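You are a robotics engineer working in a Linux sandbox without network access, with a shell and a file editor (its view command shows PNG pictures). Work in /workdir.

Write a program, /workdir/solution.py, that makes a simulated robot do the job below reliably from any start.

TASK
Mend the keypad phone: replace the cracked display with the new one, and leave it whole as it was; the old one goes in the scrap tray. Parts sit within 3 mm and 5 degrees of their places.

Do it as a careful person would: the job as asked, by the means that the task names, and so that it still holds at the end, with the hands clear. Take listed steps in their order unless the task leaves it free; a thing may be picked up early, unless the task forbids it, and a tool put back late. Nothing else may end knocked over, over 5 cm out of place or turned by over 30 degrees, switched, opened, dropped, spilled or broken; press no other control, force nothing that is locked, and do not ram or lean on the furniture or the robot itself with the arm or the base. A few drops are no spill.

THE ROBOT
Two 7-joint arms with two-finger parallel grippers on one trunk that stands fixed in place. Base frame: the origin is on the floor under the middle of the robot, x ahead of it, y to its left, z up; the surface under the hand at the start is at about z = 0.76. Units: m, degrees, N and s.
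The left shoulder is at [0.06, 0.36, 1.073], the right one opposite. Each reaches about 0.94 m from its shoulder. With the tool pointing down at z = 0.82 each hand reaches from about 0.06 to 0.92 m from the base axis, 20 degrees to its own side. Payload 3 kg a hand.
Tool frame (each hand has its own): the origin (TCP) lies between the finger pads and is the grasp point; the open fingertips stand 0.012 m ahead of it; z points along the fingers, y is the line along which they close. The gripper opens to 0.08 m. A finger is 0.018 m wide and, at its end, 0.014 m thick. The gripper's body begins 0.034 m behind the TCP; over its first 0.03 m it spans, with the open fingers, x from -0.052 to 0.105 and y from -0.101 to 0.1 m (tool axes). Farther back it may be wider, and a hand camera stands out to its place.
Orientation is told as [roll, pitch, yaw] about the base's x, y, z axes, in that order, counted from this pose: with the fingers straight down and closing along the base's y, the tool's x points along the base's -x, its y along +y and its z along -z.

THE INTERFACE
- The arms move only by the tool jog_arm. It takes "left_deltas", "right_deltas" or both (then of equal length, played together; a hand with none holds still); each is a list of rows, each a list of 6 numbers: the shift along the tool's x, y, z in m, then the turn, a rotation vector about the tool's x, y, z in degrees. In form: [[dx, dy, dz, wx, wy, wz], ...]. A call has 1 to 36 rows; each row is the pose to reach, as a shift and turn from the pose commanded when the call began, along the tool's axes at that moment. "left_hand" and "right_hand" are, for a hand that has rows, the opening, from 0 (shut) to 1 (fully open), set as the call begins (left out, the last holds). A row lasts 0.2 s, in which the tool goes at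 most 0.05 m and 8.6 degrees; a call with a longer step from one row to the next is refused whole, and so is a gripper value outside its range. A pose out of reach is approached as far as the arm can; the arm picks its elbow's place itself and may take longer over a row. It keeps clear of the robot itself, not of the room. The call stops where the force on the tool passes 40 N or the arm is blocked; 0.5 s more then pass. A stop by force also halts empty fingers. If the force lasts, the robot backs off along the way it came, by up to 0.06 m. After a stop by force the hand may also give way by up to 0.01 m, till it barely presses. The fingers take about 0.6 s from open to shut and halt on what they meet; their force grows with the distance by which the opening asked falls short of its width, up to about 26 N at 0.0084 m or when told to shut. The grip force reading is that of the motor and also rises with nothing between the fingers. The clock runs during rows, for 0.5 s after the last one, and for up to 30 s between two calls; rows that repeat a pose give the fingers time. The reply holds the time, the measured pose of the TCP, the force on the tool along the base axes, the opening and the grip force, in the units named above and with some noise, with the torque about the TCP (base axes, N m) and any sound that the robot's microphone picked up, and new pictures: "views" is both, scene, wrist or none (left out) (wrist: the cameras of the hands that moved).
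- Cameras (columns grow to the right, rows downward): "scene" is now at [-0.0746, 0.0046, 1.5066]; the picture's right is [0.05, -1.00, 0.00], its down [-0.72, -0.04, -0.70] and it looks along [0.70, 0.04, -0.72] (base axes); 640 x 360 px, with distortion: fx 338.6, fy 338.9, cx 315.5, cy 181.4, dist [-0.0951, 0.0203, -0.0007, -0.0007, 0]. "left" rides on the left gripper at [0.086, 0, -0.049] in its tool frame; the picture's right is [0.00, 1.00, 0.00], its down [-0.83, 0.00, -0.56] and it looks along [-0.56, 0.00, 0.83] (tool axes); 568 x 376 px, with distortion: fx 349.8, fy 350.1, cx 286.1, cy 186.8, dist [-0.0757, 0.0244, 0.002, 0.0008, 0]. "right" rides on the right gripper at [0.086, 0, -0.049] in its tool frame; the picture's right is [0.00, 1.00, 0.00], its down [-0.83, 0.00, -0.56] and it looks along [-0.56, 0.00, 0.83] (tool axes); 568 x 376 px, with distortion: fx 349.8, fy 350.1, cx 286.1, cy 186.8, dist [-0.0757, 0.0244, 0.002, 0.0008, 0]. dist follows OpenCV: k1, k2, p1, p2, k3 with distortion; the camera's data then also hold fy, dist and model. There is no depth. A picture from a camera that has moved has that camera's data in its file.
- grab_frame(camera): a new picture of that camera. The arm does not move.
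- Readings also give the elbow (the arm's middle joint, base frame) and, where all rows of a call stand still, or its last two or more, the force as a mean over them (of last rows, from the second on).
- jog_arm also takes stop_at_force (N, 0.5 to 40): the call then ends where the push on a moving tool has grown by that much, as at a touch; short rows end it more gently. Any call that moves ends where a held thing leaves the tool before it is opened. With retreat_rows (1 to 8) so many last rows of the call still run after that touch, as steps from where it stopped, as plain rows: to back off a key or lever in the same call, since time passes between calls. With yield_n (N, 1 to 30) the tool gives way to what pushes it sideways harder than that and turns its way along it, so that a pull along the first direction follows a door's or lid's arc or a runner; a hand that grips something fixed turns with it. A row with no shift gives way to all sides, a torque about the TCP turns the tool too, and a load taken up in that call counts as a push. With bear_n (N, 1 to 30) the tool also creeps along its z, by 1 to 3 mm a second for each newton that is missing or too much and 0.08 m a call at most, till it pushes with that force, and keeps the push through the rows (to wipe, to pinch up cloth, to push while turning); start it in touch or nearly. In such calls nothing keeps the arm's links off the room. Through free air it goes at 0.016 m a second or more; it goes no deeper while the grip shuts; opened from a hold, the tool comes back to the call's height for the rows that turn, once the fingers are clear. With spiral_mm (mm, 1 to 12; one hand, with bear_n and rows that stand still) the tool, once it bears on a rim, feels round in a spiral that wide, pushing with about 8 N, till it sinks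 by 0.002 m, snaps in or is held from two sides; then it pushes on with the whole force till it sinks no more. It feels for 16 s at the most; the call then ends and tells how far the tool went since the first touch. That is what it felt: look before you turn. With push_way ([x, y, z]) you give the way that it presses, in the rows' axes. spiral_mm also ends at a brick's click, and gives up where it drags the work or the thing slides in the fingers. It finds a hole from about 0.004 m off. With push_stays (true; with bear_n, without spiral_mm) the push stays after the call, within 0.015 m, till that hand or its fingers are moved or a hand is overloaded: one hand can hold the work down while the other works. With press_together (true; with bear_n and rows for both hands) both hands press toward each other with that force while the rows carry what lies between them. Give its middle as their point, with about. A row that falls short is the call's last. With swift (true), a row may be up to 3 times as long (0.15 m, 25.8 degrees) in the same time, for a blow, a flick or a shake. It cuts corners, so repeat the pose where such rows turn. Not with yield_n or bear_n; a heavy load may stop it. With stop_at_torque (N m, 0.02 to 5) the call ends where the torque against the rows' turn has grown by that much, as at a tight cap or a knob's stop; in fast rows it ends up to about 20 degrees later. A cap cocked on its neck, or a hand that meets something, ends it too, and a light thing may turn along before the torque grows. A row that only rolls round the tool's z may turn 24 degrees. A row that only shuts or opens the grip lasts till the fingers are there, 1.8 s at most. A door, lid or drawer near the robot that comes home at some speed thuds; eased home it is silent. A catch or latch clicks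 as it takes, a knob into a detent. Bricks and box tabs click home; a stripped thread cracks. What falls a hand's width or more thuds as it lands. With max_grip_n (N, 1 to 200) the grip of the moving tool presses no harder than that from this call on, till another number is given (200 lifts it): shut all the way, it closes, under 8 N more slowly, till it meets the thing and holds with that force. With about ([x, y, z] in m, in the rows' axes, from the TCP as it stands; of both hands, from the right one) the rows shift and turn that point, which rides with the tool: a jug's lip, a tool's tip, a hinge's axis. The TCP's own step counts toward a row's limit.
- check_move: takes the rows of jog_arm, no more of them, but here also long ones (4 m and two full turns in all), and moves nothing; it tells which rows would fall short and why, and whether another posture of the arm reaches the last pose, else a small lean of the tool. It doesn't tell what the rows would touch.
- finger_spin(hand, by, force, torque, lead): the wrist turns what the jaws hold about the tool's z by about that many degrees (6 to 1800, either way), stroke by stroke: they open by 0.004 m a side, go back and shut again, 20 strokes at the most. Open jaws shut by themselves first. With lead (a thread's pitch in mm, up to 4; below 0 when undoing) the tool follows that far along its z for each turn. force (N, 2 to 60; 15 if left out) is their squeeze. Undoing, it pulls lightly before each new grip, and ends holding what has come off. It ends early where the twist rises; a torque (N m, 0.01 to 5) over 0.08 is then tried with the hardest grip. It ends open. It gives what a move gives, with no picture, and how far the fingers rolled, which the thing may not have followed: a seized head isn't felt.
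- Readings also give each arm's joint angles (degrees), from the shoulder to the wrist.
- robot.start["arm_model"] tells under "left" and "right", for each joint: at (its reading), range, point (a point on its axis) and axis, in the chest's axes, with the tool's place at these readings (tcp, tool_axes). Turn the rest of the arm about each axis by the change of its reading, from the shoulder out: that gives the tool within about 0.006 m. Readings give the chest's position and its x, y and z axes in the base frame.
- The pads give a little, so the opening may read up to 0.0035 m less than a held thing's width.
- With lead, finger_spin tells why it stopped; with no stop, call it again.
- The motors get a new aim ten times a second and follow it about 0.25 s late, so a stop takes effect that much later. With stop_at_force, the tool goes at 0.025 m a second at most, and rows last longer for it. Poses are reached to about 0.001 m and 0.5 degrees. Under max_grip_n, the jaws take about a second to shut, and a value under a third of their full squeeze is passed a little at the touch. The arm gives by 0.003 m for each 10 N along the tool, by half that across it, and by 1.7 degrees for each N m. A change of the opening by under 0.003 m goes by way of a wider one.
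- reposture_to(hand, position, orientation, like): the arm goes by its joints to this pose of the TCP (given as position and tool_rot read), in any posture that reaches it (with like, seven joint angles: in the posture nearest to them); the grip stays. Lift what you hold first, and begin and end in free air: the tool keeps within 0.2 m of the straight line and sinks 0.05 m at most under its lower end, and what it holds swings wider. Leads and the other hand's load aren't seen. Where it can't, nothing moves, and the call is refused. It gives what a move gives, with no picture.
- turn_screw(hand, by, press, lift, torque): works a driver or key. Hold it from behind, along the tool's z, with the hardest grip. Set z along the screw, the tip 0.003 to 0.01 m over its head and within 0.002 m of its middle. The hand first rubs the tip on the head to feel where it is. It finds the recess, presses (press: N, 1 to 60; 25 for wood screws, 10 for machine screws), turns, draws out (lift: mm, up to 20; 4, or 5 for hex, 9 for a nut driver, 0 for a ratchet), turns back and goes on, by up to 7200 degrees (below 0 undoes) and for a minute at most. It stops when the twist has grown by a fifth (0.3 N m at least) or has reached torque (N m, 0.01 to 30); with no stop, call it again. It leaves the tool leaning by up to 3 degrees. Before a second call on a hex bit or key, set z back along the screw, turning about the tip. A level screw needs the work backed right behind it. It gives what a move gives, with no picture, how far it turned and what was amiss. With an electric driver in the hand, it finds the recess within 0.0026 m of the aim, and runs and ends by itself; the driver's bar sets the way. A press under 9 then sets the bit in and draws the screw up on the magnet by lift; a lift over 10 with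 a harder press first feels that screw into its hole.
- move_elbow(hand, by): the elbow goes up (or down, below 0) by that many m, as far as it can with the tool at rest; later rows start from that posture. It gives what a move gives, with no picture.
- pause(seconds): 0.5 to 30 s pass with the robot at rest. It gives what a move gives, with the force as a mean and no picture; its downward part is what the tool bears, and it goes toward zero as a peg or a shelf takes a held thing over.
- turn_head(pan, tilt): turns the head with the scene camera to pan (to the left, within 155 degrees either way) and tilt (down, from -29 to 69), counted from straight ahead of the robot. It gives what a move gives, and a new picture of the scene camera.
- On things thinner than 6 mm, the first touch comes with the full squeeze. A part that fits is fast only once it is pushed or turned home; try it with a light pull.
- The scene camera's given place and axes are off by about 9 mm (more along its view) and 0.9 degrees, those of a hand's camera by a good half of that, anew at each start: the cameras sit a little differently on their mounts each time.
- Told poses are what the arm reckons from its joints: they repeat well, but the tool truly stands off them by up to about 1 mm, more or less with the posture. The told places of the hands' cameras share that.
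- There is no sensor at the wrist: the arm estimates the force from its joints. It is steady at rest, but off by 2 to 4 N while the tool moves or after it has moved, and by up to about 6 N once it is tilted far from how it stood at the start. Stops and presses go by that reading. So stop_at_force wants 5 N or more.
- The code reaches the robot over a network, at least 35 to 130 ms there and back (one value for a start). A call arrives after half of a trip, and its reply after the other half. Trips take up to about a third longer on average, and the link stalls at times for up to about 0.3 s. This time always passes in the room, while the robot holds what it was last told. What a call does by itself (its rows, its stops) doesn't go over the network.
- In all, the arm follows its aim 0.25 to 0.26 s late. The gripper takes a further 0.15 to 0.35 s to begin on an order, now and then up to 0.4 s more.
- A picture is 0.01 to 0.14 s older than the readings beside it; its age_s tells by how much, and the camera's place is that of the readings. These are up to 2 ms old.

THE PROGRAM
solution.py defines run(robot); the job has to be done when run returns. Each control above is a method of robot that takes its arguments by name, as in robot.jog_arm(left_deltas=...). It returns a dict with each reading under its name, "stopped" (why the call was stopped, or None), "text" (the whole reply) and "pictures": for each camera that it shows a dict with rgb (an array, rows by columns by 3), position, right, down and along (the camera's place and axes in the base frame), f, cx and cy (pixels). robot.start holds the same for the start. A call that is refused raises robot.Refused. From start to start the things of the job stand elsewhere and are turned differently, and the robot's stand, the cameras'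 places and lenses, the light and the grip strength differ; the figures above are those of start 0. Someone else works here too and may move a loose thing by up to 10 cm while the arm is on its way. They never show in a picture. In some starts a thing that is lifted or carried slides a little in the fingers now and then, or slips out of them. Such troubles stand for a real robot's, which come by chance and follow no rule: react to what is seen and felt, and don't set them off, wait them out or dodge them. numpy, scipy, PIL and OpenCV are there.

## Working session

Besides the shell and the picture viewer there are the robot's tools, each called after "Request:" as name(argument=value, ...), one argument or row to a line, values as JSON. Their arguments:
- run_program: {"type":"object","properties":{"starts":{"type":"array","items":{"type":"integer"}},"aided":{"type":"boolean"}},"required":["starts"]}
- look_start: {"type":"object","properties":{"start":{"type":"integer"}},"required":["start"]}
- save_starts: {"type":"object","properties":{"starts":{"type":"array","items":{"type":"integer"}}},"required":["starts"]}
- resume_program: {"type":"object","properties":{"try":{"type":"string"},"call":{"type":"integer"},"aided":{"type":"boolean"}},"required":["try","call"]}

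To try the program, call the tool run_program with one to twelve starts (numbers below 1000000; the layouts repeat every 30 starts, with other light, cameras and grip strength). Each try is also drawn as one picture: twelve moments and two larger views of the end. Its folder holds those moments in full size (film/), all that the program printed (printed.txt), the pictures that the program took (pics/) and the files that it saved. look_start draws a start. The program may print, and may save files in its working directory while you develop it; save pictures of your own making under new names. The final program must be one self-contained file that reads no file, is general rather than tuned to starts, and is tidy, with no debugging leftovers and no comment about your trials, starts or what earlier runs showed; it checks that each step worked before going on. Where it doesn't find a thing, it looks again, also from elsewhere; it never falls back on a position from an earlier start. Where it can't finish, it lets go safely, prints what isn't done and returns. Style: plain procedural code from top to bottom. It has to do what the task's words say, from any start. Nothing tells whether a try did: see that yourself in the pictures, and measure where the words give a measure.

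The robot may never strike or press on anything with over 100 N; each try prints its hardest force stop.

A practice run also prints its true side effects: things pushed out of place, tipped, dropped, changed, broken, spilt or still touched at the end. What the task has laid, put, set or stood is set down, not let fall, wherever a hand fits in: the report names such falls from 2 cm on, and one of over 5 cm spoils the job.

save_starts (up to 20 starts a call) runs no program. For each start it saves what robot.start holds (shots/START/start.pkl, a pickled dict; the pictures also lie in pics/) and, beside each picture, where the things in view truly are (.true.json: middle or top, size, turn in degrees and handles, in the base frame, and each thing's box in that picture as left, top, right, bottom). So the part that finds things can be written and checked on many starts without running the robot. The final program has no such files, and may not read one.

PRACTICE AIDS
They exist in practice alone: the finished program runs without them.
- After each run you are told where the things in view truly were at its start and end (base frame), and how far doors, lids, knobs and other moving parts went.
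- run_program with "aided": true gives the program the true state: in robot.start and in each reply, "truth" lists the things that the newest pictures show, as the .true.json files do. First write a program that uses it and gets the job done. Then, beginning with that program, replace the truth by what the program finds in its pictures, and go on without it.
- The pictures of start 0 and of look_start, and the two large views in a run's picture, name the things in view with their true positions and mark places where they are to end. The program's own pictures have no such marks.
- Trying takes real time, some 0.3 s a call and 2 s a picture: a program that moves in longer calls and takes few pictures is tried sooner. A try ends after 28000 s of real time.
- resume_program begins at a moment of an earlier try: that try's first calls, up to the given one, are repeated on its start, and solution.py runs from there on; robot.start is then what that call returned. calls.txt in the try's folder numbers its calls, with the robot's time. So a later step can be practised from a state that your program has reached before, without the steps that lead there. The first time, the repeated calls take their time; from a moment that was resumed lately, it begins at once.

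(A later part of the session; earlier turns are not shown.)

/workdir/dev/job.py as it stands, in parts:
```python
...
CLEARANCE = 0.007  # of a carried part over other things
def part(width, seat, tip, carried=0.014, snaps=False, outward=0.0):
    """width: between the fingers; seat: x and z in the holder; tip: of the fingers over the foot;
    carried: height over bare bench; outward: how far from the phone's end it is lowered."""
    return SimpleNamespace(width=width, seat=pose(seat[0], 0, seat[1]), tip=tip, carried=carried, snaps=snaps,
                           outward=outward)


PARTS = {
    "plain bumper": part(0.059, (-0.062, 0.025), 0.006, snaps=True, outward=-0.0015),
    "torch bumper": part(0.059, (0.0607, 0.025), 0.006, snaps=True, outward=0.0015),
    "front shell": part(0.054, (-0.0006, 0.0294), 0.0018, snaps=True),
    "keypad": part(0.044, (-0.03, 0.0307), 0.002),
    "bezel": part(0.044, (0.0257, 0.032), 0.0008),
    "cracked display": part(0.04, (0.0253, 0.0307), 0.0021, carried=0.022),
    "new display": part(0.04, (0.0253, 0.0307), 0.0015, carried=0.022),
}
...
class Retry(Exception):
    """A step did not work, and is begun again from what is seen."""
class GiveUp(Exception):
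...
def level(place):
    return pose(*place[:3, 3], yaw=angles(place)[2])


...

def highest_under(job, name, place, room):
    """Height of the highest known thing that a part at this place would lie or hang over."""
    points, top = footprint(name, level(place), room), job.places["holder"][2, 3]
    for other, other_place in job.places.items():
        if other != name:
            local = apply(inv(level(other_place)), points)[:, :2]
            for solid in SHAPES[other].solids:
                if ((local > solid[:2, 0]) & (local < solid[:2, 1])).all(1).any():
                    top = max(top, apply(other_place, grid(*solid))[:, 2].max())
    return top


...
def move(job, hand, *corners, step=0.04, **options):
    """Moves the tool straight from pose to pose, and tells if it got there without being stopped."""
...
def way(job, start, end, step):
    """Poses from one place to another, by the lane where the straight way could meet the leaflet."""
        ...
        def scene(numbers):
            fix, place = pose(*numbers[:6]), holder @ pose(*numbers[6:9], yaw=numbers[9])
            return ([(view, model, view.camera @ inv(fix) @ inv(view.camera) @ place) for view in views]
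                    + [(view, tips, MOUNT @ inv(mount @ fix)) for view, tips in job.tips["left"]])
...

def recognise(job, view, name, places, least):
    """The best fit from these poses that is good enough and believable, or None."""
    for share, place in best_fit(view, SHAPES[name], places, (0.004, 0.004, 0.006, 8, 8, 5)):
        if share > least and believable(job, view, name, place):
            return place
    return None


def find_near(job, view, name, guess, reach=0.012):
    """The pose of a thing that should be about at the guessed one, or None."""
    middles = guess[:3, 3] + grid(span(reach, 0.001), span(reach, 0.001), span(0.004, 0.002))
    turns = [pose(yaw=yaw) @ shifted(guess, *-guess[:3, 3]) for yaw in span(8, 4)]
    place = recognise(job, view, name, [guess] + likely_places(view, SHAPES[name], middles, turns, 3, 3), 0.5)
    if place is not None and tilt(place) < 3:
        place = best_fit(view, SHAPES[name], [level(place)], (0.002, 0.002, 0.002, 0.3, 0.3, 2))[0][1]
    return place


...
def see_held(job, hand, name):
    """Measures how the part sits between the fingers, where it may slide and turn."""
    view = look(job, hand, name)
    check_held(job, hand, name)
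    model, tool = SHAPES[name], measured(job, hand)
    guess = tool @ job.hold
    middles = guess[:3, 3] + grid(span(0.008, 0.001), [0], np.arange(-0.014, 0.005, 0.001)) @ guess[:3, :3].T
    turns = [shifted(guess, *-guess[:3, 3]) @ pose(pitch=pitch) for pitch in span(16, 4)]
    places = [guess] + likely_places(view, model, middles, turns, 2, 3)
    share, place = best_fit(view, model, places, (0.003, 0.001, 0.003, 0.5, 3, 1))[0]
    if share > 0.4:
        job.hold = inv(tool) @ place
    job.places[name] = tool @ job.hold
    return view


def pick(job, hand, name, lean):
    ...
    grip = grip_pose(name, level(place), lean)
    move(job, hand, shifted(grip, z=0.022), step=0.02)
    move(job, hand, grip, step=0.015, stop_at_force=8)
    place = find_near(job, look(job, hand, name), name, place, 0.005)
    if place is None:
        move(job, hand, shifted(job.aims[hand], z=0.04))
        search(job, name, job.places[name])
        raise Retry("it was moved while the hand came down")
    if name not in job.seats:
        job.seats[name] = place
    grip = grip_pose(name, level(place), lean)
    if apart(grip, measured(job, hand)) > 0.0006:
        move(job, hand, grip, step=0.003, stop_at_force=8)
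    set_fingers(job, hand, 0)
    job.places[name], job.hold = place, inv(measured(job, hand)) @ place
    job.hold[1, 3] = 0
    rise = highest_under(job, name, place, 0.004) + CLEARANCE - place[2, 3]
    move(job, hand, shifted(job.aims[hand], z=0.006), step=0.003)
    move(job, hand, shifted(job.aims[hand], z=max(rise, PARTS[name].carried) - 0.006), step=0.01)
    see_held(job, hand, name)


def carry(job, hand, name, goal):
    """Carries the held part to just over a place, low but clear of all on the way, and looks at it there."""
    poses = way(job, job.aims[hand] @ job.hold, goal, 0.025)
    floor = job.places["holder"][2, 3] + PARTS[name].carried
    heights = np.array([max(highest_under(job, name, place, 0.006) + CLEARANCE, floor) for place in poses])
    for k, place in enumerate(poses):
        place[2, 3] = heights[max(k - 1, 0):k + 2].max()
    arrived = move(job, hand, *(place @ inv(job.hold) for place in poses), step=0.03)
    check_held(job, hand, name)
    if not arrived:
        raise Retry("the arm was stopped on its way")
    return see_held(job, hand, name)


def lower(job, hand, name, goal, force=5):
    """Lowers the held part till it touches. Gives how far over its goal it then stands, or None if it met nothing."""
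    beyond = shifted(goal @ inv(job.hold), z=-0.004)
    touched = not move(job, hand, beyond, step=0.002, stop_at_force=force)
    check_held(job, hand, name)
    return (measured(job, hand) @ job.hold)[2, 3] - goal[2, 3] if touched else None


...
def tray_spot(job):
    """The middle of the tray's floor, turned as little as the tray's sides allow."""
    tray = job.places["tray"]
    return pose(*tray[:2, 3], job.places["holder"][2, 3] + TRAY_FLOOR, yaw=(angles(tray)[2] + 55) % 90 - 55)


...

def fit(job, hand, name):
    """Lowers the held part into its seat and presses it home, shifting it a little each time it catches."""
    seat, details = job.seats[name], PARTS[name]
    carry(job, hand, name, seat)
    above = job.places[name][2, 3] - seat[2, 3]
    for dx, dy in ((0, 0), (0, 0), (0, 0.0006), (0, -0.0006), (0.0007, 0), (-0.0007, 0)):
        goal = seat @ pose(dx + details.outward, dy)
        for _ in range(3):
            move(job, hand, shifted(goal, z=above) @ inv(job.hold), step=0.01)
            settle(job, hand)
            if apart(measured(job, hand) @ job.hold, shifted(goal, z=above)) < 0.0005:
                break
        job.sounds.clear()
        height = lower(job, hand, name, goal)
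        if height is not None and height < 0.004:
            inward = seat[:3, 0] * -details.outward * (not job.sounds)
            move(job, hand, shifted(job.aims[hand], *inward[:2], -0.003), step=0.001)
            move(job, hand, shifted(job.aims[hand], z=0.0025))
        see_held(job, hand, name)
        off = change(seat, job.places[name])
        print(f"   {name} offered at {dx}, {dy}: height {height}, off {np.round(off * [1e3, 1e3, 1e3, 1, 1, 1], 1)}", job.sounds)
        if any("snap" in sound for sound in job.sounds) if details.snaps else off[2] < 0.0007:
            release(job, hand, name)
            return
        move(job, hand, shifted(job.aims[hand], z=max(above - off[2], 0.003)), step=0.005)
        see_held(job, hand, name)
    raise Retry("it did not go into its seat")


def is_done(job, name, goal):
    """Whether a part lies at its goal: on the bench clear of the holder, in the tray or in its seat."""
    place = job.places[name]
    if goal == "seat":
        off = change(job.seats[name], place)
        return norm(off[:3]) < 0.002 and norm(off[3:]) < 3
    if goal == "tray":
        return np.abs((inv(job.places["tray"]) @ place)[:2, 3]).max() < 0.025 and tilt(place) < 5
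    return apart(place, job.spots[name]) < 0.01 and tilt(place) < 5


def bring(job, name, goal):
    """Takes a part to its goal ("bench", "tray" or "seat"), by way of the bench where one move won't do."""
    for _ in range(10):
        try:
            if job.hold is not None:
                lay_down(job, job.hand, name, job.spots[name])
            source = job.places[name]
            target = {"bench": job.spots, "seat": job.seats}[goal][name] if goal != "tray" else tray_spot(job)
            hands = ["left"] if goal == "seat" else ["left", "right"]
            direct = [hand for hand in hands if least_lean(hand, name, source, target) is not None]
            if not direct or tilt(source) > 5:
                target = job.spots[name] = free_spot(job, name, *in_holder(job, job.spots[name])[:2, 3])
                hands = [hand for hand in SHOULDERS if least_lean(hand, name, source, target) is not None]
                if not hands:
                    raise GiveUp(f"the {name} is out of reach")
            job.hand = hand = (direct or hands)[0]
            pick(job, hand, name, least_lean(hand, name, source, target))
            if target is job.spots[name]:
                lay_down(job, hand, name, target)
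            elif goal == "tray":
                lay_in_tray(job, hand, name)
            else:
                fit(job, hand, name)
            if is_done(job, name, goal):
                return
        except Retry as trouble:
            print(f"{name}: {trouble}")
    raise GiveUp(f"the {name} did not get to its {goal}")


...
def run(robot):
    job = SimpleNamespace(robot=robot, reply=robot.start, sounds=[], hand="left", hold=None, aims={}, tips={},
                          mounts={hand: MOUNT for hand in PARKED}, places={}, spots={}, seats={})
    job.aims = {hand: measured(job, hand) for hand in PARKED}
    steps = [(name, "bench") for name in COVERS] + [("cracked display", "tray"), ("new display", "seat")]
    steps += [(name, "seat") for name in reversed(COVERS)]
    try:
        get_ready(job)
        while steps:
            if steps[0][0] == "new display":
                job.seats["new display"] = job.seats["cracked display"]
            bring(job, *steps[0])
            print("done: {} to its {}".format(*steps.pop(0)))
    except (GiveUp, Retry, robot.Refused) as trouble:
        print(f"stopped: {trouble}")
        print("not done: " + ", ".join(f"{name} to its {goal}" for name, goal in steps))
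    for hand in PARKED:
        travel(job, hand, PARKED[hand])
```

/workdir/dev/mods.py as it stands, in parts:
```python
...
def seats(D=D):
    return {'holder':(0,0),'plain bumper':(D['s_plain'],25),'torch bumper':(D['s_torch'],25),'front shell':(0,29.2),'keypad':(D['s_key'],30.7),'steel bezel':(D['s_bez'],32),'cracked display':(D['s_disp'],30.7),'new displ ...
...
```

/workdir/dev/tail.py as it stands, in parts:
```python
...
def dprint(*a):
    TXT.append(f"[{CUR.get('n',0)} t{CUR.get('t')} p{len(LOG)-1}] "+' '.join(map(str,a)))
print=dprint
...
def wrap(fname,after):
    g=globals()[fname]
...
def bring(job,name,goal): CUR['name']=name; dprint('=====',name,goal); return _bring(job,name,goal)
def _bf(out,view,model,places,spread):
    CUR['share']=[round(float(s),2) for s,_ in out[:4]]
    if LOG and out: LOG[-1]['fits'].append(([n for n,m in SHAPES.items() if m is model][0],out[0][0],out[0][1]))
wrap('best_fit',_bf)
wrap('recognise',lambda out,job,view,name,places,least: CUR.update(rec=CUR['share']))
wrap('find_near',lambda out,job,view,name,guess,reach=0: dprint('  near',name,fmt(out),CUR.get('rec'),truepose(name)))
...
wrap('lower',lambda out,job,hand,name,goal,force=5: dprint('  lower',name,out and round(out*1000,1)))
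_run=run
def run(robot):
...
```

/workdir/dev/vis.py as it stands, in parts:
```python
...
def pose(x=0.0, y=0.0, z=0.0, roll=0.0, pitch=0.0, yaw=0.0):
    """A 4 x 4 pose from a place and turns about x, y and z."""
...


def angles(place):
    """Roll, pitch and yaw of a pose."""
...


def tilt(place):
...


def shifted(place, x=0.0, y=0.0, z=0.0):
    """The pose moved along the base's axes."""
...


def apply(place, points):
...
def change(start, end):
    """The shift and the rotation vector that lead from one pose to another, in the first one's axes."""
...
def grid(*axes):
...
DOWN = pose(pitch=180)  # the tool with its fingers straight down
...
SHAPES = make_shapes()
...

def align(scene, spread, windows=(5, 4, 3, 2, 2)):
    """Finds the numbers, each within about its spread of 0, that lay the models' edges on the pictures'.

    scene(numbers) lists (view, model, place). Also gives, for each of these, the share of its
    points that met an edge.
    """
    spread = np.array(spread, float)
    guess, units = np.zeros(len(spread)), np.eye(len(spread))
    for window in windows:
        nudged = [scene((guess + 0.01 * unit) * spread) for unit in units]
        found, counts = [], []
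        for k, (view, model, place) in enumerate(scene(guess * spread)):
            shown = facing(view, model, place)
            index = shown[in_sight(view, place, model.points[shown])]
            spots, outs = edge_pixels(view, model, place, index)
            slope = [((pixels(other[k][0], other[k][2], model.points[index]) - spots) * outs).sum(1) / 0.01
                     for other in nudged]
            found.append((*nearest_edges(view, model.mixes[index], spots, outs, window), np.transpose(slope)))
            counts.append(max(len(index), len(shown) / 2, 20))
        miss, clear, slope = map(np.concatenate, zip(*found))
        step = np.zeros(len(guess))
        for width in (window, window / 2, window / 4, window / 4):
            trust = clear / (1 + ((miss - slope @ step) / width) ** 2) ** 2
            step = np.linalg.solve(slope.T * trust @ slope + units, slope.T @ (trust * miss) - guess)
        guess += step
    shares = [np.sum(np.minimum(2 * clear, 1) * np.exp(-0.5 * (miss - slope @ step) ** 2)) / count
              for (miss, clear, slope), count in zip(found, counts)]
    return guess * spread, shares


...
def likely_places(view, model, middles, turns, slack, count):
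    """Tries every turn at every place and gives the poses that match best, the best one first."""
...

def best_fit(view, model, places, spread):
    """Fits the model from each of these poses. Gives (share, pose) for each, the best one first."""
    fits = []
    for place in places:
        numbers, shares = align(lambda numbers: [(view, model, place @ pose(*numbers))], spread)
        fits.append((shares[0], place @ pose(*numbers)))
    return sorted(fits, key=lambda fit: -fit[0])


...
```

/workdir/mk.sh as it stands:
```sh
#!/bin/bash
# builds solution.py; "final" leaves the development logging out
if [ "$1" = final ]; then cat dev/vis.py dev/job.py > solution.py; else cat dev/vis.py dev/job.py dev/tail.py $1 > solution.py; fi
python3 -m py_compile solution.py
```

View /workdir/m1.png

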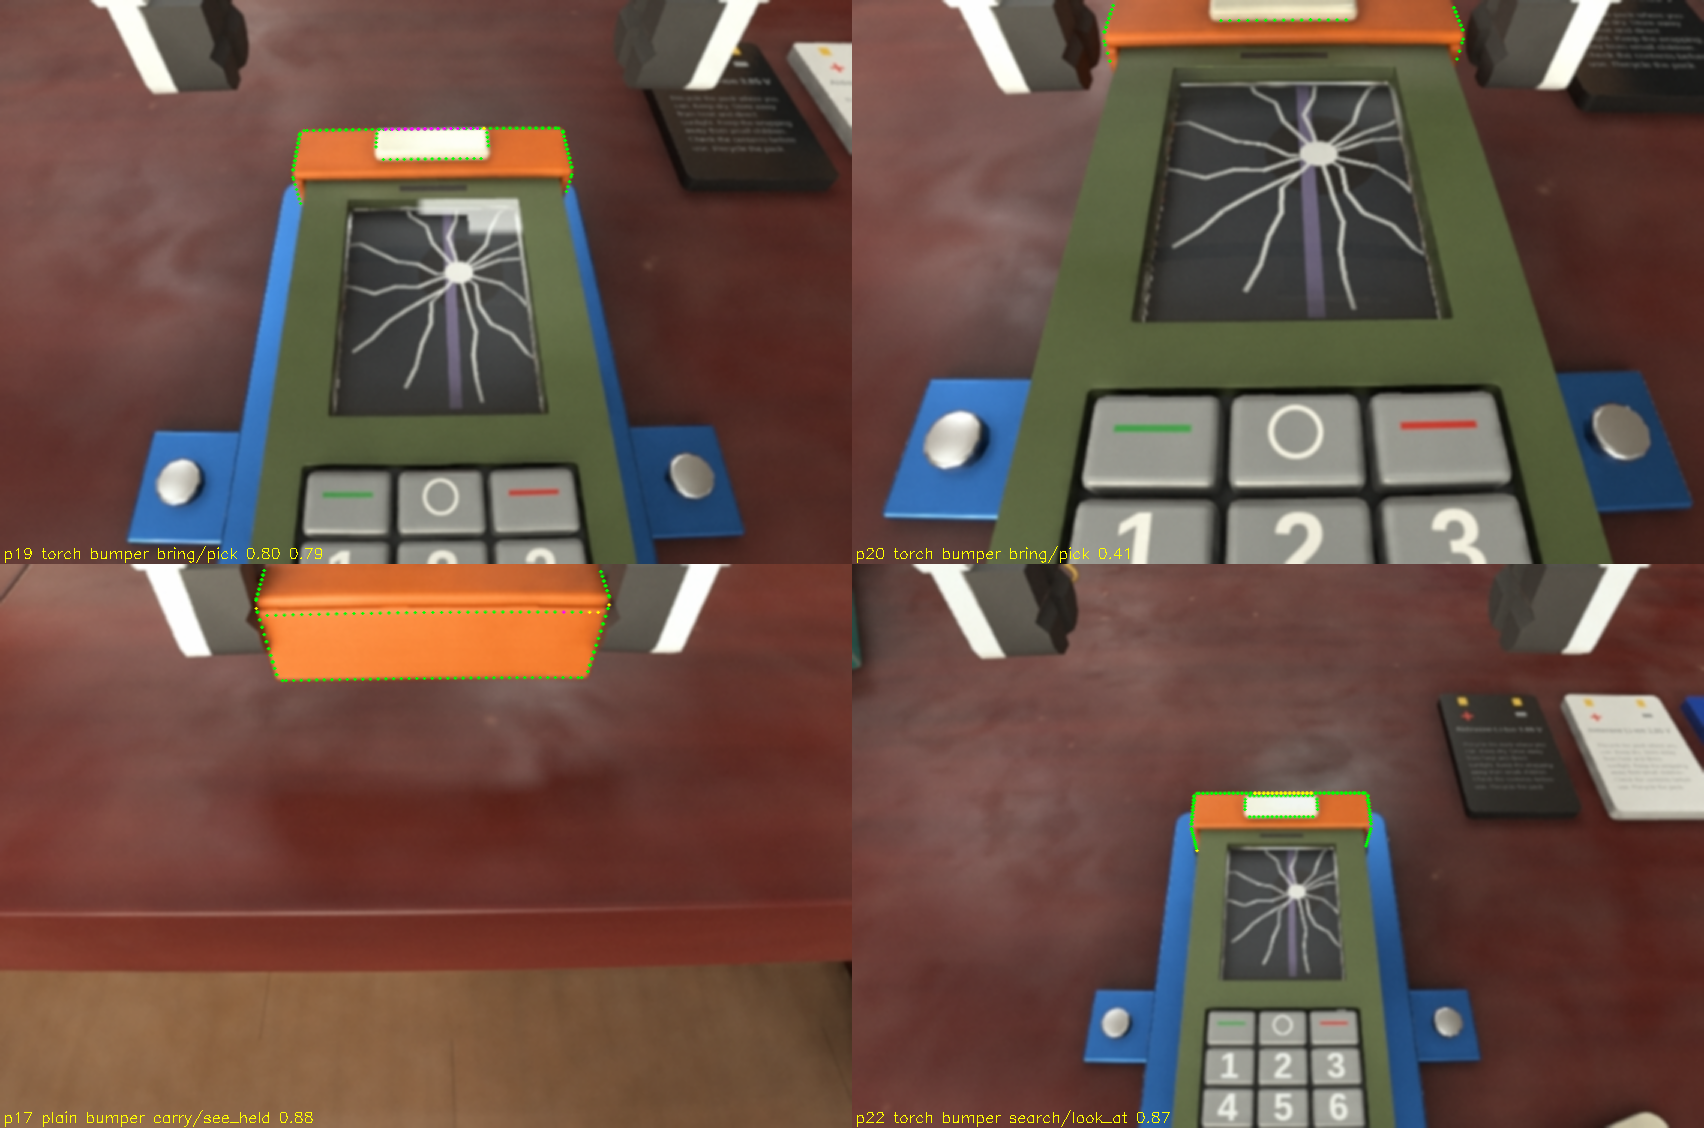

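```bash
cd /workdir && cp dev/job.py dev/job_v1.py && cp dev/vis.py dev/vis_v1.py && python3 - <<'EOF'
import re
v=open('dev/vis.py').read()
v=v.replace('''def align(scene, spread, windows=(5, 4, 3, 2, 2)):
    """Finds the numbers, each within about its spread of 0, that lay the models' edges on the pictures'.

    scene(numbers) lists (view, model, place). Also gives, for each of these, the share of its
    points that met an edge.
    """''','''def align(scene, spread, windows=(5, 4, 3, 2, 2), wanted=0.5):
    """Finds the numbers, each within about its spread of 0, that lay the models' edges on the pictures'.

    scene(numbers) lists (view, model, place). Also gives, for each of these, the share of its
    points that met an edge, marked down where less than the wanted part of them is in sight.
    """''')
v=v.replace("counts.append(max(len(index), len(shown) / 2, 20))","counts.append(max(len(index), wanted * len(shown), 20))")
v=v.replace("def best_fit(view, model, places, spread):","def best_fit(view, model, places, spread, wanted=0.5):")
v=v.replace("align(lambda numbers: [(view, model, place @ pose(*numbers))], spread)","align(lambda numbers: [(view, model, place @ pose(*numbers))], spread, wanted=wanted)")
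open('dev/vis.py','w').write(v)

j=open('dev/job.py').read()
def rep(a,b):
    global j
    assert j.count(a)==1,(j.count(a),a)
    j=j.replace(a,b)
rep('''def recognise(job, view, name, places, least):
    """The best fit from these poses that is good enough and believable, or None."""
    for share, place in best_fit(view, SHAPES[name], places, (0.004, 0.004, 0.006, 8, 8, 5)):''','''def recognise(job, view, name, places, least, wanted=0.5):
    """The best fit from these poses that is good enough and believable, or None."""
    for share, place in best_fit(view, SHAPES[name], places, (0.004, 0.004, 0.006, 8, 8, 5), wanted):''')
rep('''def find_near(job, view, name, guess, reach=0.012):''','''def doubt(name):
    """The tilt that a picture cannot tell from none: more for the short bumpers."""
    return 6 if "bumper" in name else 2.5


def find_near(job, view, name, guess, reach=0.012):''')
rep('''    place = recognise(job, view, name, [guess] + likely_places(view, SHAPES[name], middles, turns, 3, 3), 0.5)
    if place is not None and tilt(place) < 3:
        place = best_fit(view, SHAPES[name], [level(place)], (0.002, 0.002, 0.002, 0.3, 0.3, 2))[0][1]''','''    place = recognise(job, view, name, [guess] + likely_places(view, SHAPES[name], middles, turns, 3, 3), 0.5, 0.2)
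    if place is not None and tilt(place) < doubt(name):
        place = best_fit(view, SHAPES[name], [level(place)], (0.002, 0.002, 0.002, 0.1, 0.1, 2))[0][1]''')
rep('''    share, place = best_fit(view, model, places, (0.003, 0.001, 0.003, 0.5, 3, 1))[0]
    if share > 0.4:''','''    share, place = best_fit(view, model, places, (0.003, 0.001, 0.003, 0.5, 3, 1), 0.3)[0]
    turn = change(guess, place)[4]
    if abs(turn) < doubt(name):
        place = best_fit(view, model, [place @ pose(pitch=-turn)], (0.003, 0.001, 0.003, 0.5, 0.05, 1))[0][1]
    if share > 0.4:''')
rep('''    if name not in job.seats:
        job.seats[name] = place
''','''    if PARTS[name].snaps:
        job.seats.setdefault(name, place)
''')
rep('''def carry(job, hand, name, goal):
    """Carries the held part to just over a place, low but clear of all on the way, and looks at it there."""
    poses = way(job, job.aims[hand] @ job.hold, goal, 0.025)
    floor = job.places["holder"][2, 3] + PARTS[name].carried
    heights = np.array([max(highest_under(job, name, place, 0.006) + CLEARANCE, floor) for place in poses])
''','''def resting(job, name, goal):
    """How the held part can stand on a place: aslant, on its lowest edge, if the hand would have to lean too far."""
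    roll, pitch, yaw = angles(goal @ inv(job.hold) @ DOWN)
    place = pose(0, 0, 0, np.clip(roll, -3, 3), np.clip(pitch, -16, 8), yaw) @ DOWN @ job.hold
    place[:3, 3] = goal[:3, 3]
    return shifted(place, z=sag(name, place))


def carry(job, hand, name, goal):
    """Carries the held part to just over a place, low but clear of all on the way, and looks at it there."""
    poses = way(job, job.aims[hand] @ job.hold, resting(job, name, goal), 0.025)
    floor = job.places["holder"][2, 3] + PARTS[name].carried
    heights = np.array([max(highest_under(job, name, place, 0.006) + CLEARANCE, floor) + sag(name, place)
                        for place in poses])
''')
rep('''def highest_under(job, name, place, room):''','''def sag(name, place):
    """How far the lowest corner of a part lies under the middle of its foot."""
    model = SHAPES[name]
    return place[2, 3] - apply(place, grid(*zip(model.low, model.high)))[:, 2].min()


def highest_under(job, name, place, room):''')
rep('''    beyond = shifted(goal @ inv(job.hold), z=-0.004)
    touched = not move(job, hand, beyond, step=0.002, stop_at_force=force)
''','''    goal = resting(job, name, goal)
    touched = not move(job, hand, shifted(goal @ inv(job.hold), z=-0.004), step=0.002, stop_at_force=force)
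''')
rep('''    rise = highest_under(job, name, place, 0.004) + CLEARANCE - place[2, 3]''','''    rise = highest_under(job, name, place, 0.004) + CLEARANCE + sag(name, place) - place[2, 3]''')
rep('''    seat, details = job.seats[name], PARTS[name]
    carry(job, hand, name, seat)''','''    seat, details = seat_of(job, name), PARTS[name]
    carry(job, hand, name, seat)''')
rep('''        goal = seat @ pose(dx + details.outward, dy)
''','''        goal = seat @ pose(dx + details.outward, dy)
        if tilt(resting(job, name, goal)) > 2:
            raise Retry("it has turned in the fingers")
''')
rep('''        print(f"   {name} offered at {dx}, {dy}: height {height}, off {np.round(off * [1e3, 1e3, 1e3, 1, 1, 1], 1)}", job.sounds)
''','')
rep("else off[2] < 0.0007:","else off[2] < 0.0011:")
rep('''        off = change(job.seats[name], place)
        return norm(off[:3]) < 0.002 and norm(off[3:]) < 3''','''        off = np.abs(change(seat_of(job, name), place))
        return (off < (0.0012, 0.0012, 0.0015, 2, 2, 2)).all()''')
rep('''            target = {"bench": job.spots, "seat": job.seats}[goal][name] if goal != "tray" else tray_spot(job)
''','''            target = job.spots[name] if goal == "bench" else tray_spot(job) if goal == "tray" else seat_of(job, name)
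''')
rep('''def fit(job, hand, name):''','''def seat_of(job, name):
    """Where a part belongs: one that snaps on where it was, a loose one in the middle of its pocket."""
    if PARTS[name].snaps:
        return job.seats[name]
    return job.seats["front shell"] @ inv(PARTS["front shell"].seat) @ PARTS[name].seat


def fit(job, hand, name):''')
rep('''            if steps[0][0] == "new display":
                job.seats["new display"] = job.seats["cracked display"]
''','')
rep('''    "front shell": part(0.054, (-0.0006, 0.0294), 0.0018, snaps=True),
    "keypad": part(0.044, (-0.03, 0.0307), 0.002),
    "bezel": part(0.044, (0.0257, 0.032), 0.0008),
    "cracked display": part(0.04, (0.0253, 0.0307), 0.0021, carried=0.022),
    "new display": part(0.04, (0.0253, 0.0307), 0.0015, carried=0.022),''','''    "front shell": part(0.054, (-0.0002, 0.029), 0.0018, snaps=True),
    "keypad": part(0.044, (-0.03, 0.0307), 0.002),
    "bezel": part(0.044, (0.026, 0.032), 0.0008),
    "cracked display": part(0.04, (0.0258, 0.0307), 0.0021, carried=0.022),
    "new display": part(0.04, (0.0258, 0.0307), 0.0018, carried=0.022),''')
open('dev/job.py','w').write(j)

t=open('dev/tail.py').read()
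t=t.replace("def _bf(out,view,model,places,spread):","def _bf(out,view,model,places,spread,wanted=0):").replace("lambda out,job,view,name,places,least:","lambda out,job,view,name,places,least,wanted=0:")
t=t.replace("    CUR['share']=[round(float(s),2) for s,_ in out[:4]]","    CUR['prev']=CUR.get('share'); CUR['share']=[round(float(s),2) for s,_ in out[:4]]")
t=t.replace("_run=run","""def _isdone(out,job,name,goal):
    if goal=='seat': dprint('  seated?',name,out,np.round(change(seat_of(job,name),job.places[name])*[1e3,1e3,1e3,1,1,1],1).tolist())
wrap('is_done',_isdone)
_run=run""")
open('dev/tail.py','w').write(t)
EOF
./mk.sh && cat > tr.sh <<'EOF'
#!/bin/bash
# short digest of a run folder's trace: troubles only
for d in "$@"; do echo "## $d"; grep -E "None|: it |: the |stopped:|not done|EXCEPTION|Error|False|passed its|left the tool|out of reach|thud|falls short|blocked" $d/trace.txt | cut -c1-200 | head -${N:-14}; done
EOF
chmod +x tr.sh
```

```text
(no output)
```

Request:
run_program(
  starts=[1,2,4,5,6,17],
  aided=true,
)

```text
start 1: the program ran to its end; ended at 443 s after 292 calls; force stops 0; side effects: none; picture: runs/013_start1/film.png
truly, at the start (base frame, m): new display middle [0.71, -0.017, 0.776], turned -76.0 degrees; steel bezel middle [0.812, 0.095, 0.794], turned -90.0 degrees; keypad middle [0.76, 0.095, 0.796], turned -90.0 degrees; phone chassis middle [0.79, 0.095, 0.786], turned -90.0 degrees; front shell middle [0.79, 0.095, 0.794], turned -90.0 degrees; torch bumper middle [0.851, 0.095, 0.795], turned -90.0 degrees; plain bumper middle [0.728, 0.095, 0.794], turned -90.0 degrees; cracked display middle [0.816, 0.095, 0.793], turned -90.0 degrees; scrap top [0.727, -0.185, 0.764], turned -81.0 degrees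; scrap tray middle [0.727, -0.185, 0.77], turned -81.0 degrees; leaflet middle [0.832, 0.402, 0.862], turned -85.0 degrees; charging plug middle [0.773, -0.28, 0.763], turned -90.0 degrees; charging cable middle [0.741, -0.363, 0.763]; display rest middle [0.71, -0.017, 0.766], turned -76.0 degrees
truly, at the end (base frame, m): new display middle [0.816, 0.094, 0.793], turned -90.0 degrees; steel bezel middle [0.812, 0.094, 0.794], turned -90.0 degrees; keypad middle [0.76, 0.095, 0.796], turned -90.0 degrees; front shell middle [0.79, 0.095, 0.796], turned -90.0 degrees; torch bumper middle [0.851, 0.095, 0.798], turned -90.0 degrees; plain bumper middle [0.728, 0.095, 0.794], turned -89.0 degrees; cracked display middle [0.728, -0.185, 0.766], turned -81.0 degrees; scrap top [0.727, -0.185, 0.764], turned -81.0 degrees; charging cable middle [0.741, -0.363, 0.763]; leaflet middle [0.832, 0.402, 0.862], turned -85.0 degrees; charging plug middle [0.773, -0.28, 0.763], turned -90.0 degrees; scrap tray middle [0.727, -0.185, 0.77], turned -81.0 degrees
cpu 21 t 443.0 done 12 []

start 2: the program ran to its end; ended at 411 s after 272 calls; force stops 0; side effects: none; picture: runs/013_start2/film.png
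truly, at the start (base frame, m): new display middle [0.664, 0.05, 0.776], turned -73.0 degrees; steel bezel middle [0.762, 0.145, 0.794], turned -90.0 degrees; keypad middle [0.71, 0.145, 0.796], turned -90.0 degrees; phone chassis middle [0.74, 0.145, 0.786], turned -90.0 degrees; front shell middle [0.74, 0.145, 0.794], turned -90.0 degrees; torch bumper middle [0.801, 0.145, 0.795], turned -90.0 degrees; plain bumper middle [0.678, 0.145, 0.794], turned -90.0 degrees; cracked display middle [0.766, 0.145, 0.793], turned -90.0 degrees; scrap top [0.626, -0.134, 0.764], turned -86.0 degrees; scrap tray middle [0.626, -0.134, 0.77], turned -86.0 degrees; charging cable middle [0.691, -0.313, 0.763]; charging plug middle [0.723, -0.23, 0.763], turned -90.0 degrees; phone with a flat battery middle [0.85, -0.16, 0.764], turned 90.0 degrees; bench charger middle [0.79, -0.46, 0.777], turned -90.0 degrees; display rest middle [0.664, 0.05, 0.766], turned -73.0 degrees; spare battery middle [0.865, -0.09, 0.763], turned -90.0 degrees
truly, at the end (base frame, m): new display middle [0.766, 0.145, 0.793], turned -90.0 degrees; steel bezel middle [0.762, 0.145, 0.794], turned -90.0 degrees; keypad middle [0.71, 0.144, 0.796], turned -90.0 degrees; front shell middle [0.74, 0.145, 0.794], turned -90.0 degrees; torch bumper middle [0.801, 0.145, 0.795], turned -90.0 degrees; plain bumper middle [0.678, 0.145, 0.794], turned -90.0 degrees; cracked display middle [0.628, -0.134, 0.766], turned -86.0 degrees; scrap top [0.626, -0.134, 0.764], turned -86.0 degrees; charging cable middle [0.691, -0.313, 0.763]; scrap tray middle [0.626, -0.134, 0.77], turned -86.0 degrees; leaflet middle [0.783, 0.556, 0.862], turned -86.0 degrees; charging plug middle [0.723, -0.23, 0.763],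 turned -90.0 degrees; bench charger middle [0.79, -0.46, 0.777], turned -90.0 degrees
cpu 21 t 410.4 done 12 []

start 4: the program ran to its end; ended at 412 s after 264 calls; force stops 1, the hardest at 40 N; side effects: none; picture: runs/013_start4/film.png
truly, at the start (base frame, m): new display middle [0.724, 0.112, 0.776], turned -88.0 degrees; steel bezel middle [0.812, 0.195, 0.794], turned -90.0 degrees; keypad middle [0.76, 0.195, 0.796], turned -90.0 degrees; phone chassis middle [0.79, 0.195, 0.786], turned -90.0 degrees; front shell middle [0.79, 0.195, 0.794], turned -90.0 degrees; torch bumper middle [0.851, 0.195, 0.795], turned -90.0 degrees; plain bumper middle [0.728, 0.195, 0.794], turned -90.0 degrees; cracked display middle [0.816, 0.195, 0.793], turned -90.0 degrees; scrap top [0.712, -0.074, 0.764], turned -93.0 degrees; scrap tray middle [0.712, -0.074, 0.77], turned -93.0 degrees; charging plug middle [0.773, -0.18, 0.763], turned -90.0 degrees; charging cable middle [0.741, -0.263, 0.763]; display rest middle [0.724, 0.112, 0.766], turned -88.0 degrees; phone with a flat battery middle [0.9, -0.11, 0.764], turned 90.0 degrees; leaflet middle [0.833, 0.509, 0.862], turned -76.0 degrees
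truly, at the end (base frame, m): new display middle [0.722, 0.112, 0.776], turned -90.0 degrees; steel bezel middle [0.627, 0.275, 0.762], turned -90.0 degrees; keypad middle [0.631, 0.355, 0.765], turned -90.0 degrees; phone chassis middle [0.79, 0.195, 0.786], turned -90.0 degrees; front shell middle [0.637, 0.44, 0.765], turned -90.0 degrees; torch bumper middle [0.647, 0.535, 0.77], turned -90.0 degrees; plain bumper middle [0.595, 0.535, 0.768], turned -90.0 degrees; cracked display middle [0.789, 0.108, 0.763], turned -90.0 degrees; scrap top [0.712, -0.074, 0.764], turned -93.0 degrees; charging cable middle [0.741, -0.263, 0.763]; leaflet middle [0.833, 0.509, 0.862], turned -76.0 degrees
cpu 44 t 411.6 done 5 ['[262 t406.6 p92] stopped: the cracked display did not get to its tray']

start 5: the program ran to its end; ended at 408 s after 271 calls; force stops 0; side effects: none; picture: runs/013_start5/film.png
truly, at the start (base frame, m): new display middle [0.658, -0.004, 0.776], turned -128.0 degrees; steel bezel middle [0.762, 0.095, 0.794], turned -90.0 degrees; keypad middle [0.71, 0.095, 0.796], turned -90.0 degrees; phone chassis middle [0.74, 0.095, 0.786], turned -90.0 degrees; front shell middle [0.74, 0.095, 0.794], turned -90.0 degrees; torch bumper middle [0.801, 0.095, 0.795], turned -90.0 degrees; plain bumper middle [0.678, 0.095, 0.794], turned -90.0 degrees; cracked display middle [0.766, 0.095, 0.793], turned -90.0 degrees; scrap top [0.599, -0.141, 0.764], turned -79.0 degrees; scrap tray middle [0.599, -0.141, 0.77], turned -79.0 degrees; charging plug middle [0.723, -0.28, 0.763], turned -90.0 degrees; charging cable middle [0.691, -0.363, 0.763]; display rest middle [0.658, -0.004, 0.766], turned -128.0 degrees; phone with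 a flat battery middle [0.85, -0.21, 0.764], turned 90.0 degrees; spare battery middle [0.865, -0.14, 0.763], turned -90.0 degrees; bench charger middle [0.79, -0.51, 0.777], turned -90.0 degrees
truly, at the end (base frame, m): new display middle [0.765, 0.095, 0.793], turned -90.0 degrees; steel bezel middle [0.761, 0.094, 0.794], turned -90.0 degrees; keypad middle [0.71, 0.095, 0.796], turned -90.0 degrees; front shell middle [0.74, 0.095, 0.794], turned -90.0 degrees; torch bumper middle [0.801, 0.095, 0.795], turned -89.0 degrees; plain bumper middle [0.678, 0.095, 0.794], turned -89.0 degrees; cracked display middle [0.601, -0.142, 0.766], turned -79.0 degrees; scrap top [0.599, -0.142, 0.764], turned -79.0 degrees; charging cable middle [0.691, -0.363, 0.763]; scrap tray middle [0.599, -0.142, 0.77], turned -79.0 degrees; charging plug middle [0.723, -0.28, 0.763], turned -90.0 degrees; leaflet middle [0.787, 0.505, 0.862], turned -90.0 degrees; bench charger middle [0.79, -0.51, 0.777], turned -90.0 degrees
cpu 20 t 408.1 done 12 []

start 6: the program ran to its end; ended at 392 s after 258 calls; force stops 0; side effects: none; picture: runs/013_start6/film.png
truly, at the start (base frame, m): new display middle [0.666, -0.082, 0.776], turned -84.0 degrees; steel bezel middle [0.712, 0.045, 0.794], turned -90.0 degrees; keypad middle [0.66, 0.045, 0.796], turned -90.0 degrees; phone chassis middle [0.69, 0.045, 0.786], turned -90.0 degrees; front shell middle [0.69, 0.045, 0.794], turned -90.0 degrees; torch bumper middle [0.751, 0.045, 0.795], turned -90.0 degrees; plain bumper middle [0.628, 0.045, 0.794], turned -90.0 degrees; cracked display middle [0.716, 0.045, 0.793], turned -90.0 degrees; scrap top [0.639, -0.195, 0.764], turned -94.0 degrees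; scrap tray middle [0.639, -0.195, 0.77], turned -94.0 degrees; charging plug middle [0.673, -0.33, 0.763], turned -90.0 degrees; charging cable middle [0.641, -0.413, 0.763]; display rest middle [0.666, -0.082, 0.766], turned -84.0 degrees; phone with a flat battery middle [0.8, -0.26, 0.764], turned 90.0 degrees; spare battery middle [0.815, -0.19, 0.763], turned -90.0 degrees; leaflet middle [0.732, 0.445, 0.862], turned -81.0 degrees
truly, at the end (base frame, m): new display middle [0.716, 0.045, 0.793], turned -90.0 degrees; steel bezel middle [0.712, 0.045, 0.794], turned -90.0 degrees; keypad middle [0.659, 0.045, 0.796], turned -91.0 degrees; front shell middle [0.69, 0.045, 0.794], turned -90.0 degrees; torch bumper middle [0.751, 0.045, 0.795], turned -90.0 degrees; plain bumper middle [0.628, 0.045, 0.794], turned -90.0 degrees; cracked display middle [0.641, -0.195, 0.766], turned -93.0 degrees; scrap top [0.639, -0.195, 0.764], turned -94.0 degrees; charging cable middle [0.641, -0.413, 0.763]; leaflet middle [0.732, 0.445, 0.862], turned -81.0 degrees; charging plug middle [0.673, -0.33, 0.763], turned -90.0 degrees; scrap tray middle [0.639, -0.195, 0.77], turned -94.0 degrees; bench charger middle [0.74, -0.56, 0.777], turned -90.0 degrees
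truly, parts that move: warming plate key slides from 0 (shut) to 2 (open) mm: -0 at the start, -0 to -0 on the way, -0 at the end
cpu 20 t 391.7 done 12 []

start 17: the program ran to its end; ended at 441 s after 301 calls; force stops 0; side effects: none; picture: runs/013_start17/film.png
truly, at the start (base frame, m): new display middle [0.761, -0.123, 0.776], turned -87.0 degrees; steel bezel middle [0.762, 0.045, 0.794], turned -90.0 degrees; keypad middle [0.71, 0.045, 0.796], turned -90.0 degrees; phone chassis middle [0.74, 0.045, 0.786], turned -90.0 degrees; front shell middle [0.74, 0.045, 0.794], turned -90.0 degrees; torch bumper middle [0.801, 0.045, 0.795], turned -90.0 degrees; plain bumper middle [0.678, 0.045, 0.794], turned -90.0 degrees; cracked display middle [0.766, 0.045, 0.793], turned -90.0 degrees; scrap top [0.618, -0.076, 0.764], turned -23.0 degrees; scrap tray middle [0.618, -0.076, 0.77], turned -23.0 degrees; display rest middle [0.761, -0.123, 0.766], turned -87.0 degrees; charging plug middle [0.723, -0.33, 0.763], turned -90.0 degrees; phone with a flat battery middle [0.85, -0.26, 0.764], turned 90.0 degrees; charging cable middle [0.691, -0.413, 0.763]; spare battery middle [0.865, -0.19, 0.763], turned -90.0 degrees; spare battery middle [0.865, -0.125, 0.763], turned -90.0 degrees
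truly, at the end (base frame, m): new display middle [0.766, 0.044, 0.793], turned -90.0 degrees; steel bezel middle [0.762, 0.044, 0.794], turned -90.0 degrees; keypad middle [0.709, 0.044, 0.796], turned -90.0 degrees; front shell middle [0.74, 0.045, 0.794], turned -90.0 degrees; torch bumper middle [0.801, 0.045, 0.795], turned -90.0 degrees; plain bumper middle [0.678, 0.045, 0.794], turned -90.0 degrees; cracked display middle [0.619, -0.077, 0.766], turned -113.0 degrees; scrap top [0.618, -0.076, 0.764], turned -23.0 degrees; charging cable middle [0.691, -0.413, 0.763]; charging plug middle [0.723, -0.33, 0.763], turned -90.0 degrees; leaflet middle [0.794, 0.459, 0.862], turned -101.0 degrees; scrap tray middle [0.618, -0.076, 0.77], turned -23.0 degrees; bench charger middle [0.79, -0.56, 0.777], turned -90.0 degrees
cpu 22 t 441.5 done 12 []
```

```bash
cd /workdir && ./tr.sh runs/013_start{2,5,6,17}; echo; sed -n '/===== new display seat/,$p' runs/013_start1/trace.txt | cut -c1-200 | grep -v "near.*\[0\.[89].*tilt 0" ; N=24 ./tr.sh runs/013_start4
```

```text
## runs/013_start2
[147 t232.7 p51]   near bezel None [0.1, 0.09, 0.05, 0.05] TRUE [566.0, 138.0, 760.0] yaw 22.0 tilt 0
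[152 t240.8 p53] bezel: it was moved while the hand came down
[215 t327.1 p69]    * bring/bring/fit/lower stopped in row 12 (left hand): the force on the tool changed by as much as was asked; the commanded pose now l ['heard: snap']
[240 t364.0 p75]    * bring/bring/fit/lower stopped in row 13 (left hand): the force on the tool changed by as much as was asked; the commanded pose now l ['heard: snap']
[264 t399.4 p81]    * bring/bring/fit/lower stopped in row 14 (left hand): the force on the tool changed by as much as was asked; the commanded pose now l ['heard: snap']
## runs/013_start5
[119 t194.3 p42]   lower cracked display None
[206 t313.8 p66]    * bring/bring/fit/lower stopped in row 11 (left hand): the force on the tool changed by as much as was asked; the commanded pose now l ['heard: snap']
[241 t361.9 p74]    * bring/bring/fit/lower stopped in row 14 (left hand): the force on the tool changed by as much as was asked; the commanded pose now l ['heard: snap']
[263 t396.2 p80]    * bring/bring/fit/lower stopped in row 14 (left hand): the force on the tool changed by as much as was asked; the commanded pose now l ['heard: snap']
## runs/013_start6
[201 t308.1 p65]    * bring/bring/fit/lower stopped in row 11 (left hand): the force on the tool changed by as much as was asked; the commanded pose now l ['heard: snap']
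[225 t344.2 p71]    * bring/bring/fit/lower stopped in row 13 (left hand): the force on the tool changed by as much as was asked; the commanded pose now l ['heard: snap']
[250 t380.0 p77]    * bring/bring/fit/lower stopped in row 13 (left hand): the force on the tool changed by as much as was asked; the commanded pose now l ['heard: snap']
## runs/013_start17
[136 t219.6 p48]   seated? new display False [-188.9, 0.3, -30.2, 0.0, 0.1, -0.1]
[199 t304.2 p66]   seated? keypad False [1.7, -0.0, -1.0, 0.0, 0.0, 0.2]
[238 t354.1 p76]    * bring/bring/fit/lower stopped in row 11 (left hand): the force on the tool changed by as much as was asked; the commanded pose now l ['heard: snap']
[259 t386.4 p82]    * bring/bring/fit/lower stopped in row 13 (left hand): the force on the tool changed by as much as was asked; the commanded pose now l ['heard: snap']
[293 t430.0 p90]    * bring/bring/fit/lower stopped in row 14 (left hand): the force on the tool changed by as much as was asked; the commanded pose now l ['heard: snap']

[139 t224.0 p48] ===== new display seat
[149 t240.8 p51]   held new display [0.0, -0.0, -13.7, -0.2, 1.1, 0.1] [0.89] at [709.5, -17.0, 795.3, -0.1, -0.0, 14.5] TRUE [710.0, -17.0, 795.0] yaw 14.0 tilt 0
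[151 t244.6 p52]   held new display [0.1, -0.0, -13.8, -0.2, 1.1, -0.0] [0.89] at [815.8, 94.6, 799.8, -0.0, -0.1, -0.0] TRUE [816.0, 95.0, 799.0] yaw 0.0 tilt 0
[158 t252.4 p52]   lower new display 0.2
[161 t255.6 p53]   held new display [0.1, -0.0, -13.8, -0.2, 1.1, 0.0] [0.86] at [815.9, 95.2, 791.2, 0.0, -0.1, 0.0] TRUE [816.0, 95.0, 791.0] yaw 0.0 tilt 0
[164 t259.4 p54]   seated? new display True [0.3, -0.2, -0.1, -0.0, -0.0, -0.0]
[164 t259.4 p54] done: new display to its seat
[164 t259.4 p54] ===== bezel seat
[173 t272.1 p57]   held bezel [-0.5, 0.1, -12.8, -0.3, 1.0, -0.1] [0.85] at [629.6, 174.9, 773.6, -0.1, -0.0, 0.0] TRUE [629.0, 175.0, 774.0] yaw 0.0 tilt 0
[175 t276.4 p58]   held bezel [-0.7, 0.1, -12.7, -0.1, 1.0, -0.3] [0.78] at [815.3, 95.2, 803.2, 0.1, -0.0, -0.2] TRUE [815.0, 95.0, 803.0] yaw 0.0 tilt 0
[182 t284.3 p58]   lower bezel -0.0
[185 t287.5 p59]   held bezel [-0.4, 0.0, -12.8, -0.1, 1.0, -0.1] [0.88] at [816.8, 94.3, 792.2, 0.1, 0.1, 0.5] TRUE [816.0, 94.0, 792.0] yaw 0.0 tilt 0
[188 t291.3 p60]   seated? bezel True [0.1, -0.9, 0.0, -0.0, 0.0, 0.4]
[188 t291.3 p60] done: bezel to its seat
[188 t291.3 p60] ===== keypad seat
[198 t304.7 p63]   held keypad [-0.0, 0.1, -13.4, 0.6, -0.1, 0.0] [0.88] at [630.0, 254.6, 775.3, 0.5, -0.0, 0.1] TRUE [630.0, 254.0, 774.0] yaw 0.0 tilt 0
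[200 t309.1 p64]   held keypad [0.3, 0.1, -13.7, 0.5, -0.1, 0.0] [0.85] at [760.3, 95.4, 803.0, 0.0, -0.0, 0.1] TRUE [760.0, 95.0, 802.0] yaw 0.0 tilt 0
[203 t313.3 p64]   lower keypad 0.2
[206 t316.3 p65]   held keypad [0.4, 0.1, -13.7, 0.5, -0.1, 0.0] [0.86] at [760.7, 94.8, 791.1, 0.1, -0.0, 0.1] TRUE [760.0, 95.0, 791.0] yaw 0.0 tilt 0
[209 t320.2 p66]   near keypad [760.7, 95.2, 790.6, 0.0, 0.0, -0.0] [0.76, 0.76] TRUE [760.0, 95.0, 791.0] yaw 0.0 tilt 0
[209 t320.2 p66]   seated? keypad True [0.7, -0.1, -0.4, -0.0, -0.0, -0.1]
[209 t320.2 p66] done: keypad to its seat
[209 t320.2 p66] ===== front shell seat
[219 t334.2 p69]   held front shell [0.3, -0.0, -13.7, -0.1, -0.2, 0.1] [0.94] at [634.2, 340.3, 774.3, -0.0, 0.0, 0.2] TRUE [635.0, 340.0, 774.0] yaw 0.0 tilt 0
[221 t339.4 p70]   held front shell [0.3, 0.0, -13.7, -0.1, -0.2, 0.1] [0.86] at [790.5, 95.6, 808.0, 0.0, 0.0, 0.2] TRUE [791.0, 95.0, 808.0] yaw 0.0 tilt 0
[226 t346.3 p70]    * bring/bring/fit/lower stopped in row 12 (left hand): the force on the tool changed by as much as was asked; the commanded pose now l ['heard: snap']
[226 t346.3 p70]   lower front shell 0.0
[229 t349.4 p71]   held front shell [0.4, 0.0, -13.8, -0.1, -0.2, 0.1] [0.75] at [789.8, 95.0, 789.3, 0.0, 0.0, -0.2] TRUE [790.0, 95.0, 789.0] yaw 0.0 tilt 0
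[232 t353.0 p72]   seated? front shell True [-0.2, -0.2, -0.1, -0.0, -0.0, -0.2]
[232 t353.0 p72] done: front shell to its seat
[232 t353.0 p72] ===== torch bumper seat
[242 t367.4 p75]   held torch bumper [-1.7, 0.1, -18.1, -0.1, 11.1, -0.4] [0.9] at [644.6, 438.1, 774.7, 0.0, 0.0, -0.4] TRUE [644.0, 438.0, 775.0] yaw 0.0 tilt 0
[244 t374.0 p76]   held torch bumper [-1.7, 0.1, -18.1, 0.0, 11.1, -0.2] [0.9] at [851.3, 95.1, 807.9, -0.2, -0.4, -0.1] TRUE [851.0, 95.0, 808.0] yaw 0.0 tilt 1
[249 t381.1 p76]    * bring/bring/fit/lower stopped in row 14 (left hand): the force on the tool changed by as much as was asked; the commanded pose now l ['heard: snap']
[249 t381.1 p76]   lower torch bumper 0.5
[252 t384.3 p77]   held torch bumper [-1.7, -0.0, -18.1, -0.0, 11.1, 0.0] [0.56] at [851.1, 95.1, 785.3, 0.2, -0.0, 0.1] TRUE [851.0, 95.0, 785.0] yaw 0.0 tilt 0
[255 t388.6 p78]   seated? torch bumper True [-0.2, -0.1, -0.6, -0.0, 0.0, -0.3]
[255 t388.6 p78] done: torch bumper to its seat
[255 t388.6 p78] ===== plain bumper seat
[265 t402.9 p81]   held plain bumper [0.5, 0.1, -16.5, 0.2, 0.0, -1.2] [0.72] at [595.8, 434.8, 775.5, 0.4, 0.0, -1.0] TRUE [596.0, 434.0, 775.0] yaw 0.0 tilt 1
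[267 t408.5 p82]   held plain bumper [-1.1, 0.2, -16.3, 0.2, 9.1, -1.2] [0.85, 0.82, 0.81] at [725.2, 94.5, 807.6, -0.0, 8.9, 0.0] TRUE [727.0, 94.0, 807.0] yaw 1.0 tilt 1
[274 t417.5 p82]   lower plain bumper 0.2
[277 t420.7 p83]   held plain bumper [-4.5, 0.1, -15.3, 0.3, 23.6, -1.1] [0.75, 0.71, 0.71, 0.53] at [723.3, 94.6, 785.8, -0.4, 14.6, -0.1] TRUE [727.0, 95.0, 784.0] yaw 1.0 tilt 9
[278 t422.4 p83]    * bring/bring/fit  ['heard: pop, pop']
[279 t423.4 p84]   held plain bumper [0.9, 0.1, -16.6, 0.2, -2.6, -1.3] [0.84, 0.74, 0.56] at [730.0, 95.1, 806.5, -0.2, -11.5, 0.0] TRUE [728.0, 95.0, 805.0] yaw 1.0 tilt 9
[284 t430.9 p84]    * bring/bring/fit/lower stopped in row 14 (left hand): the force on the tool changed by as much as was asked; the commanded pose now l ['heard: snap']
[284 t430.9 p84]   lower plain bumper 0.1
[287 t434.0 p85]   held plain bumper [0.9, 0.1, -16.5, 0.0, -2.6, -0.7] [0.76] at [728.4, 95.1, 785.4, -0.3, -0.5, 0.1] TRUE [728.0, 95.0, 785.0] yaw 1.0 tilt 2
[290 t438.3 p86]   near plain bumper [728.1, 95.0, 785.1, 0.0, -0.0, 0.8] [0.79, 0.79] TRUE [728.0, 95.0, 785.0] yaw 1.0 tilt 0
[290 t438.3 p86]   seated? plain bumper True [-0.1, -0.0, -0.2, 0.0, -0.0, 0.7]
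[290 t438.3 p86] done: plain bumper to its seat
## runs/013_start4
[114 t186.5 p41]    * bring/bring/lay_in_tray/carry stopped in row 7 (left hand): the held thing left the tool; the commanded pose is now the measured one []
[119 t194.9 p43] cracked display: it slipped out of the fingers
[134 t216.2 p48] cracked display: it slipped out of the fingers
[149 t241.3 p53]   near cracked display None [0.33, 0.28, 0.26, 0.25] TRUE [791.0, 107.0, 760.0] yaw -1.0 tilt 0
[153 t251.8 p55] cracked display: it slipped out of the fingers
[172 t277.8 p62] cracked display: it slipped out of the fingers
[187 t298.8 p67] cracked display: it slipped out of the fingers
[202 t320.3 p72] cracked display: it slipped out of the fingers
[217 t341.9 p77] cracked display: it slipped out of the fingers
[224 t351.4 p79]    * bring/bring/pick/set_fingers stopped in row 1 (left hand): the force on the tool passed its limit at 40 N (the readings are from after the  []
[232 t363.1 p82] cracked display: it slipped out of the fingers
[247 t384.9 p87] cracked display: it slipped out of the fingers
[262 t406.6 p92] cracked display: it slipped out of the fingers
[262 t406.6 p92] stopped: the cracked display did not get to its tray
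[262 t406.6 p92] not done: cracked display to its tray, new display to its seat, bezel to its seat, keypad to its seat, front shell to its seat, torch bumper to its seat, plain bumper to its seat
```

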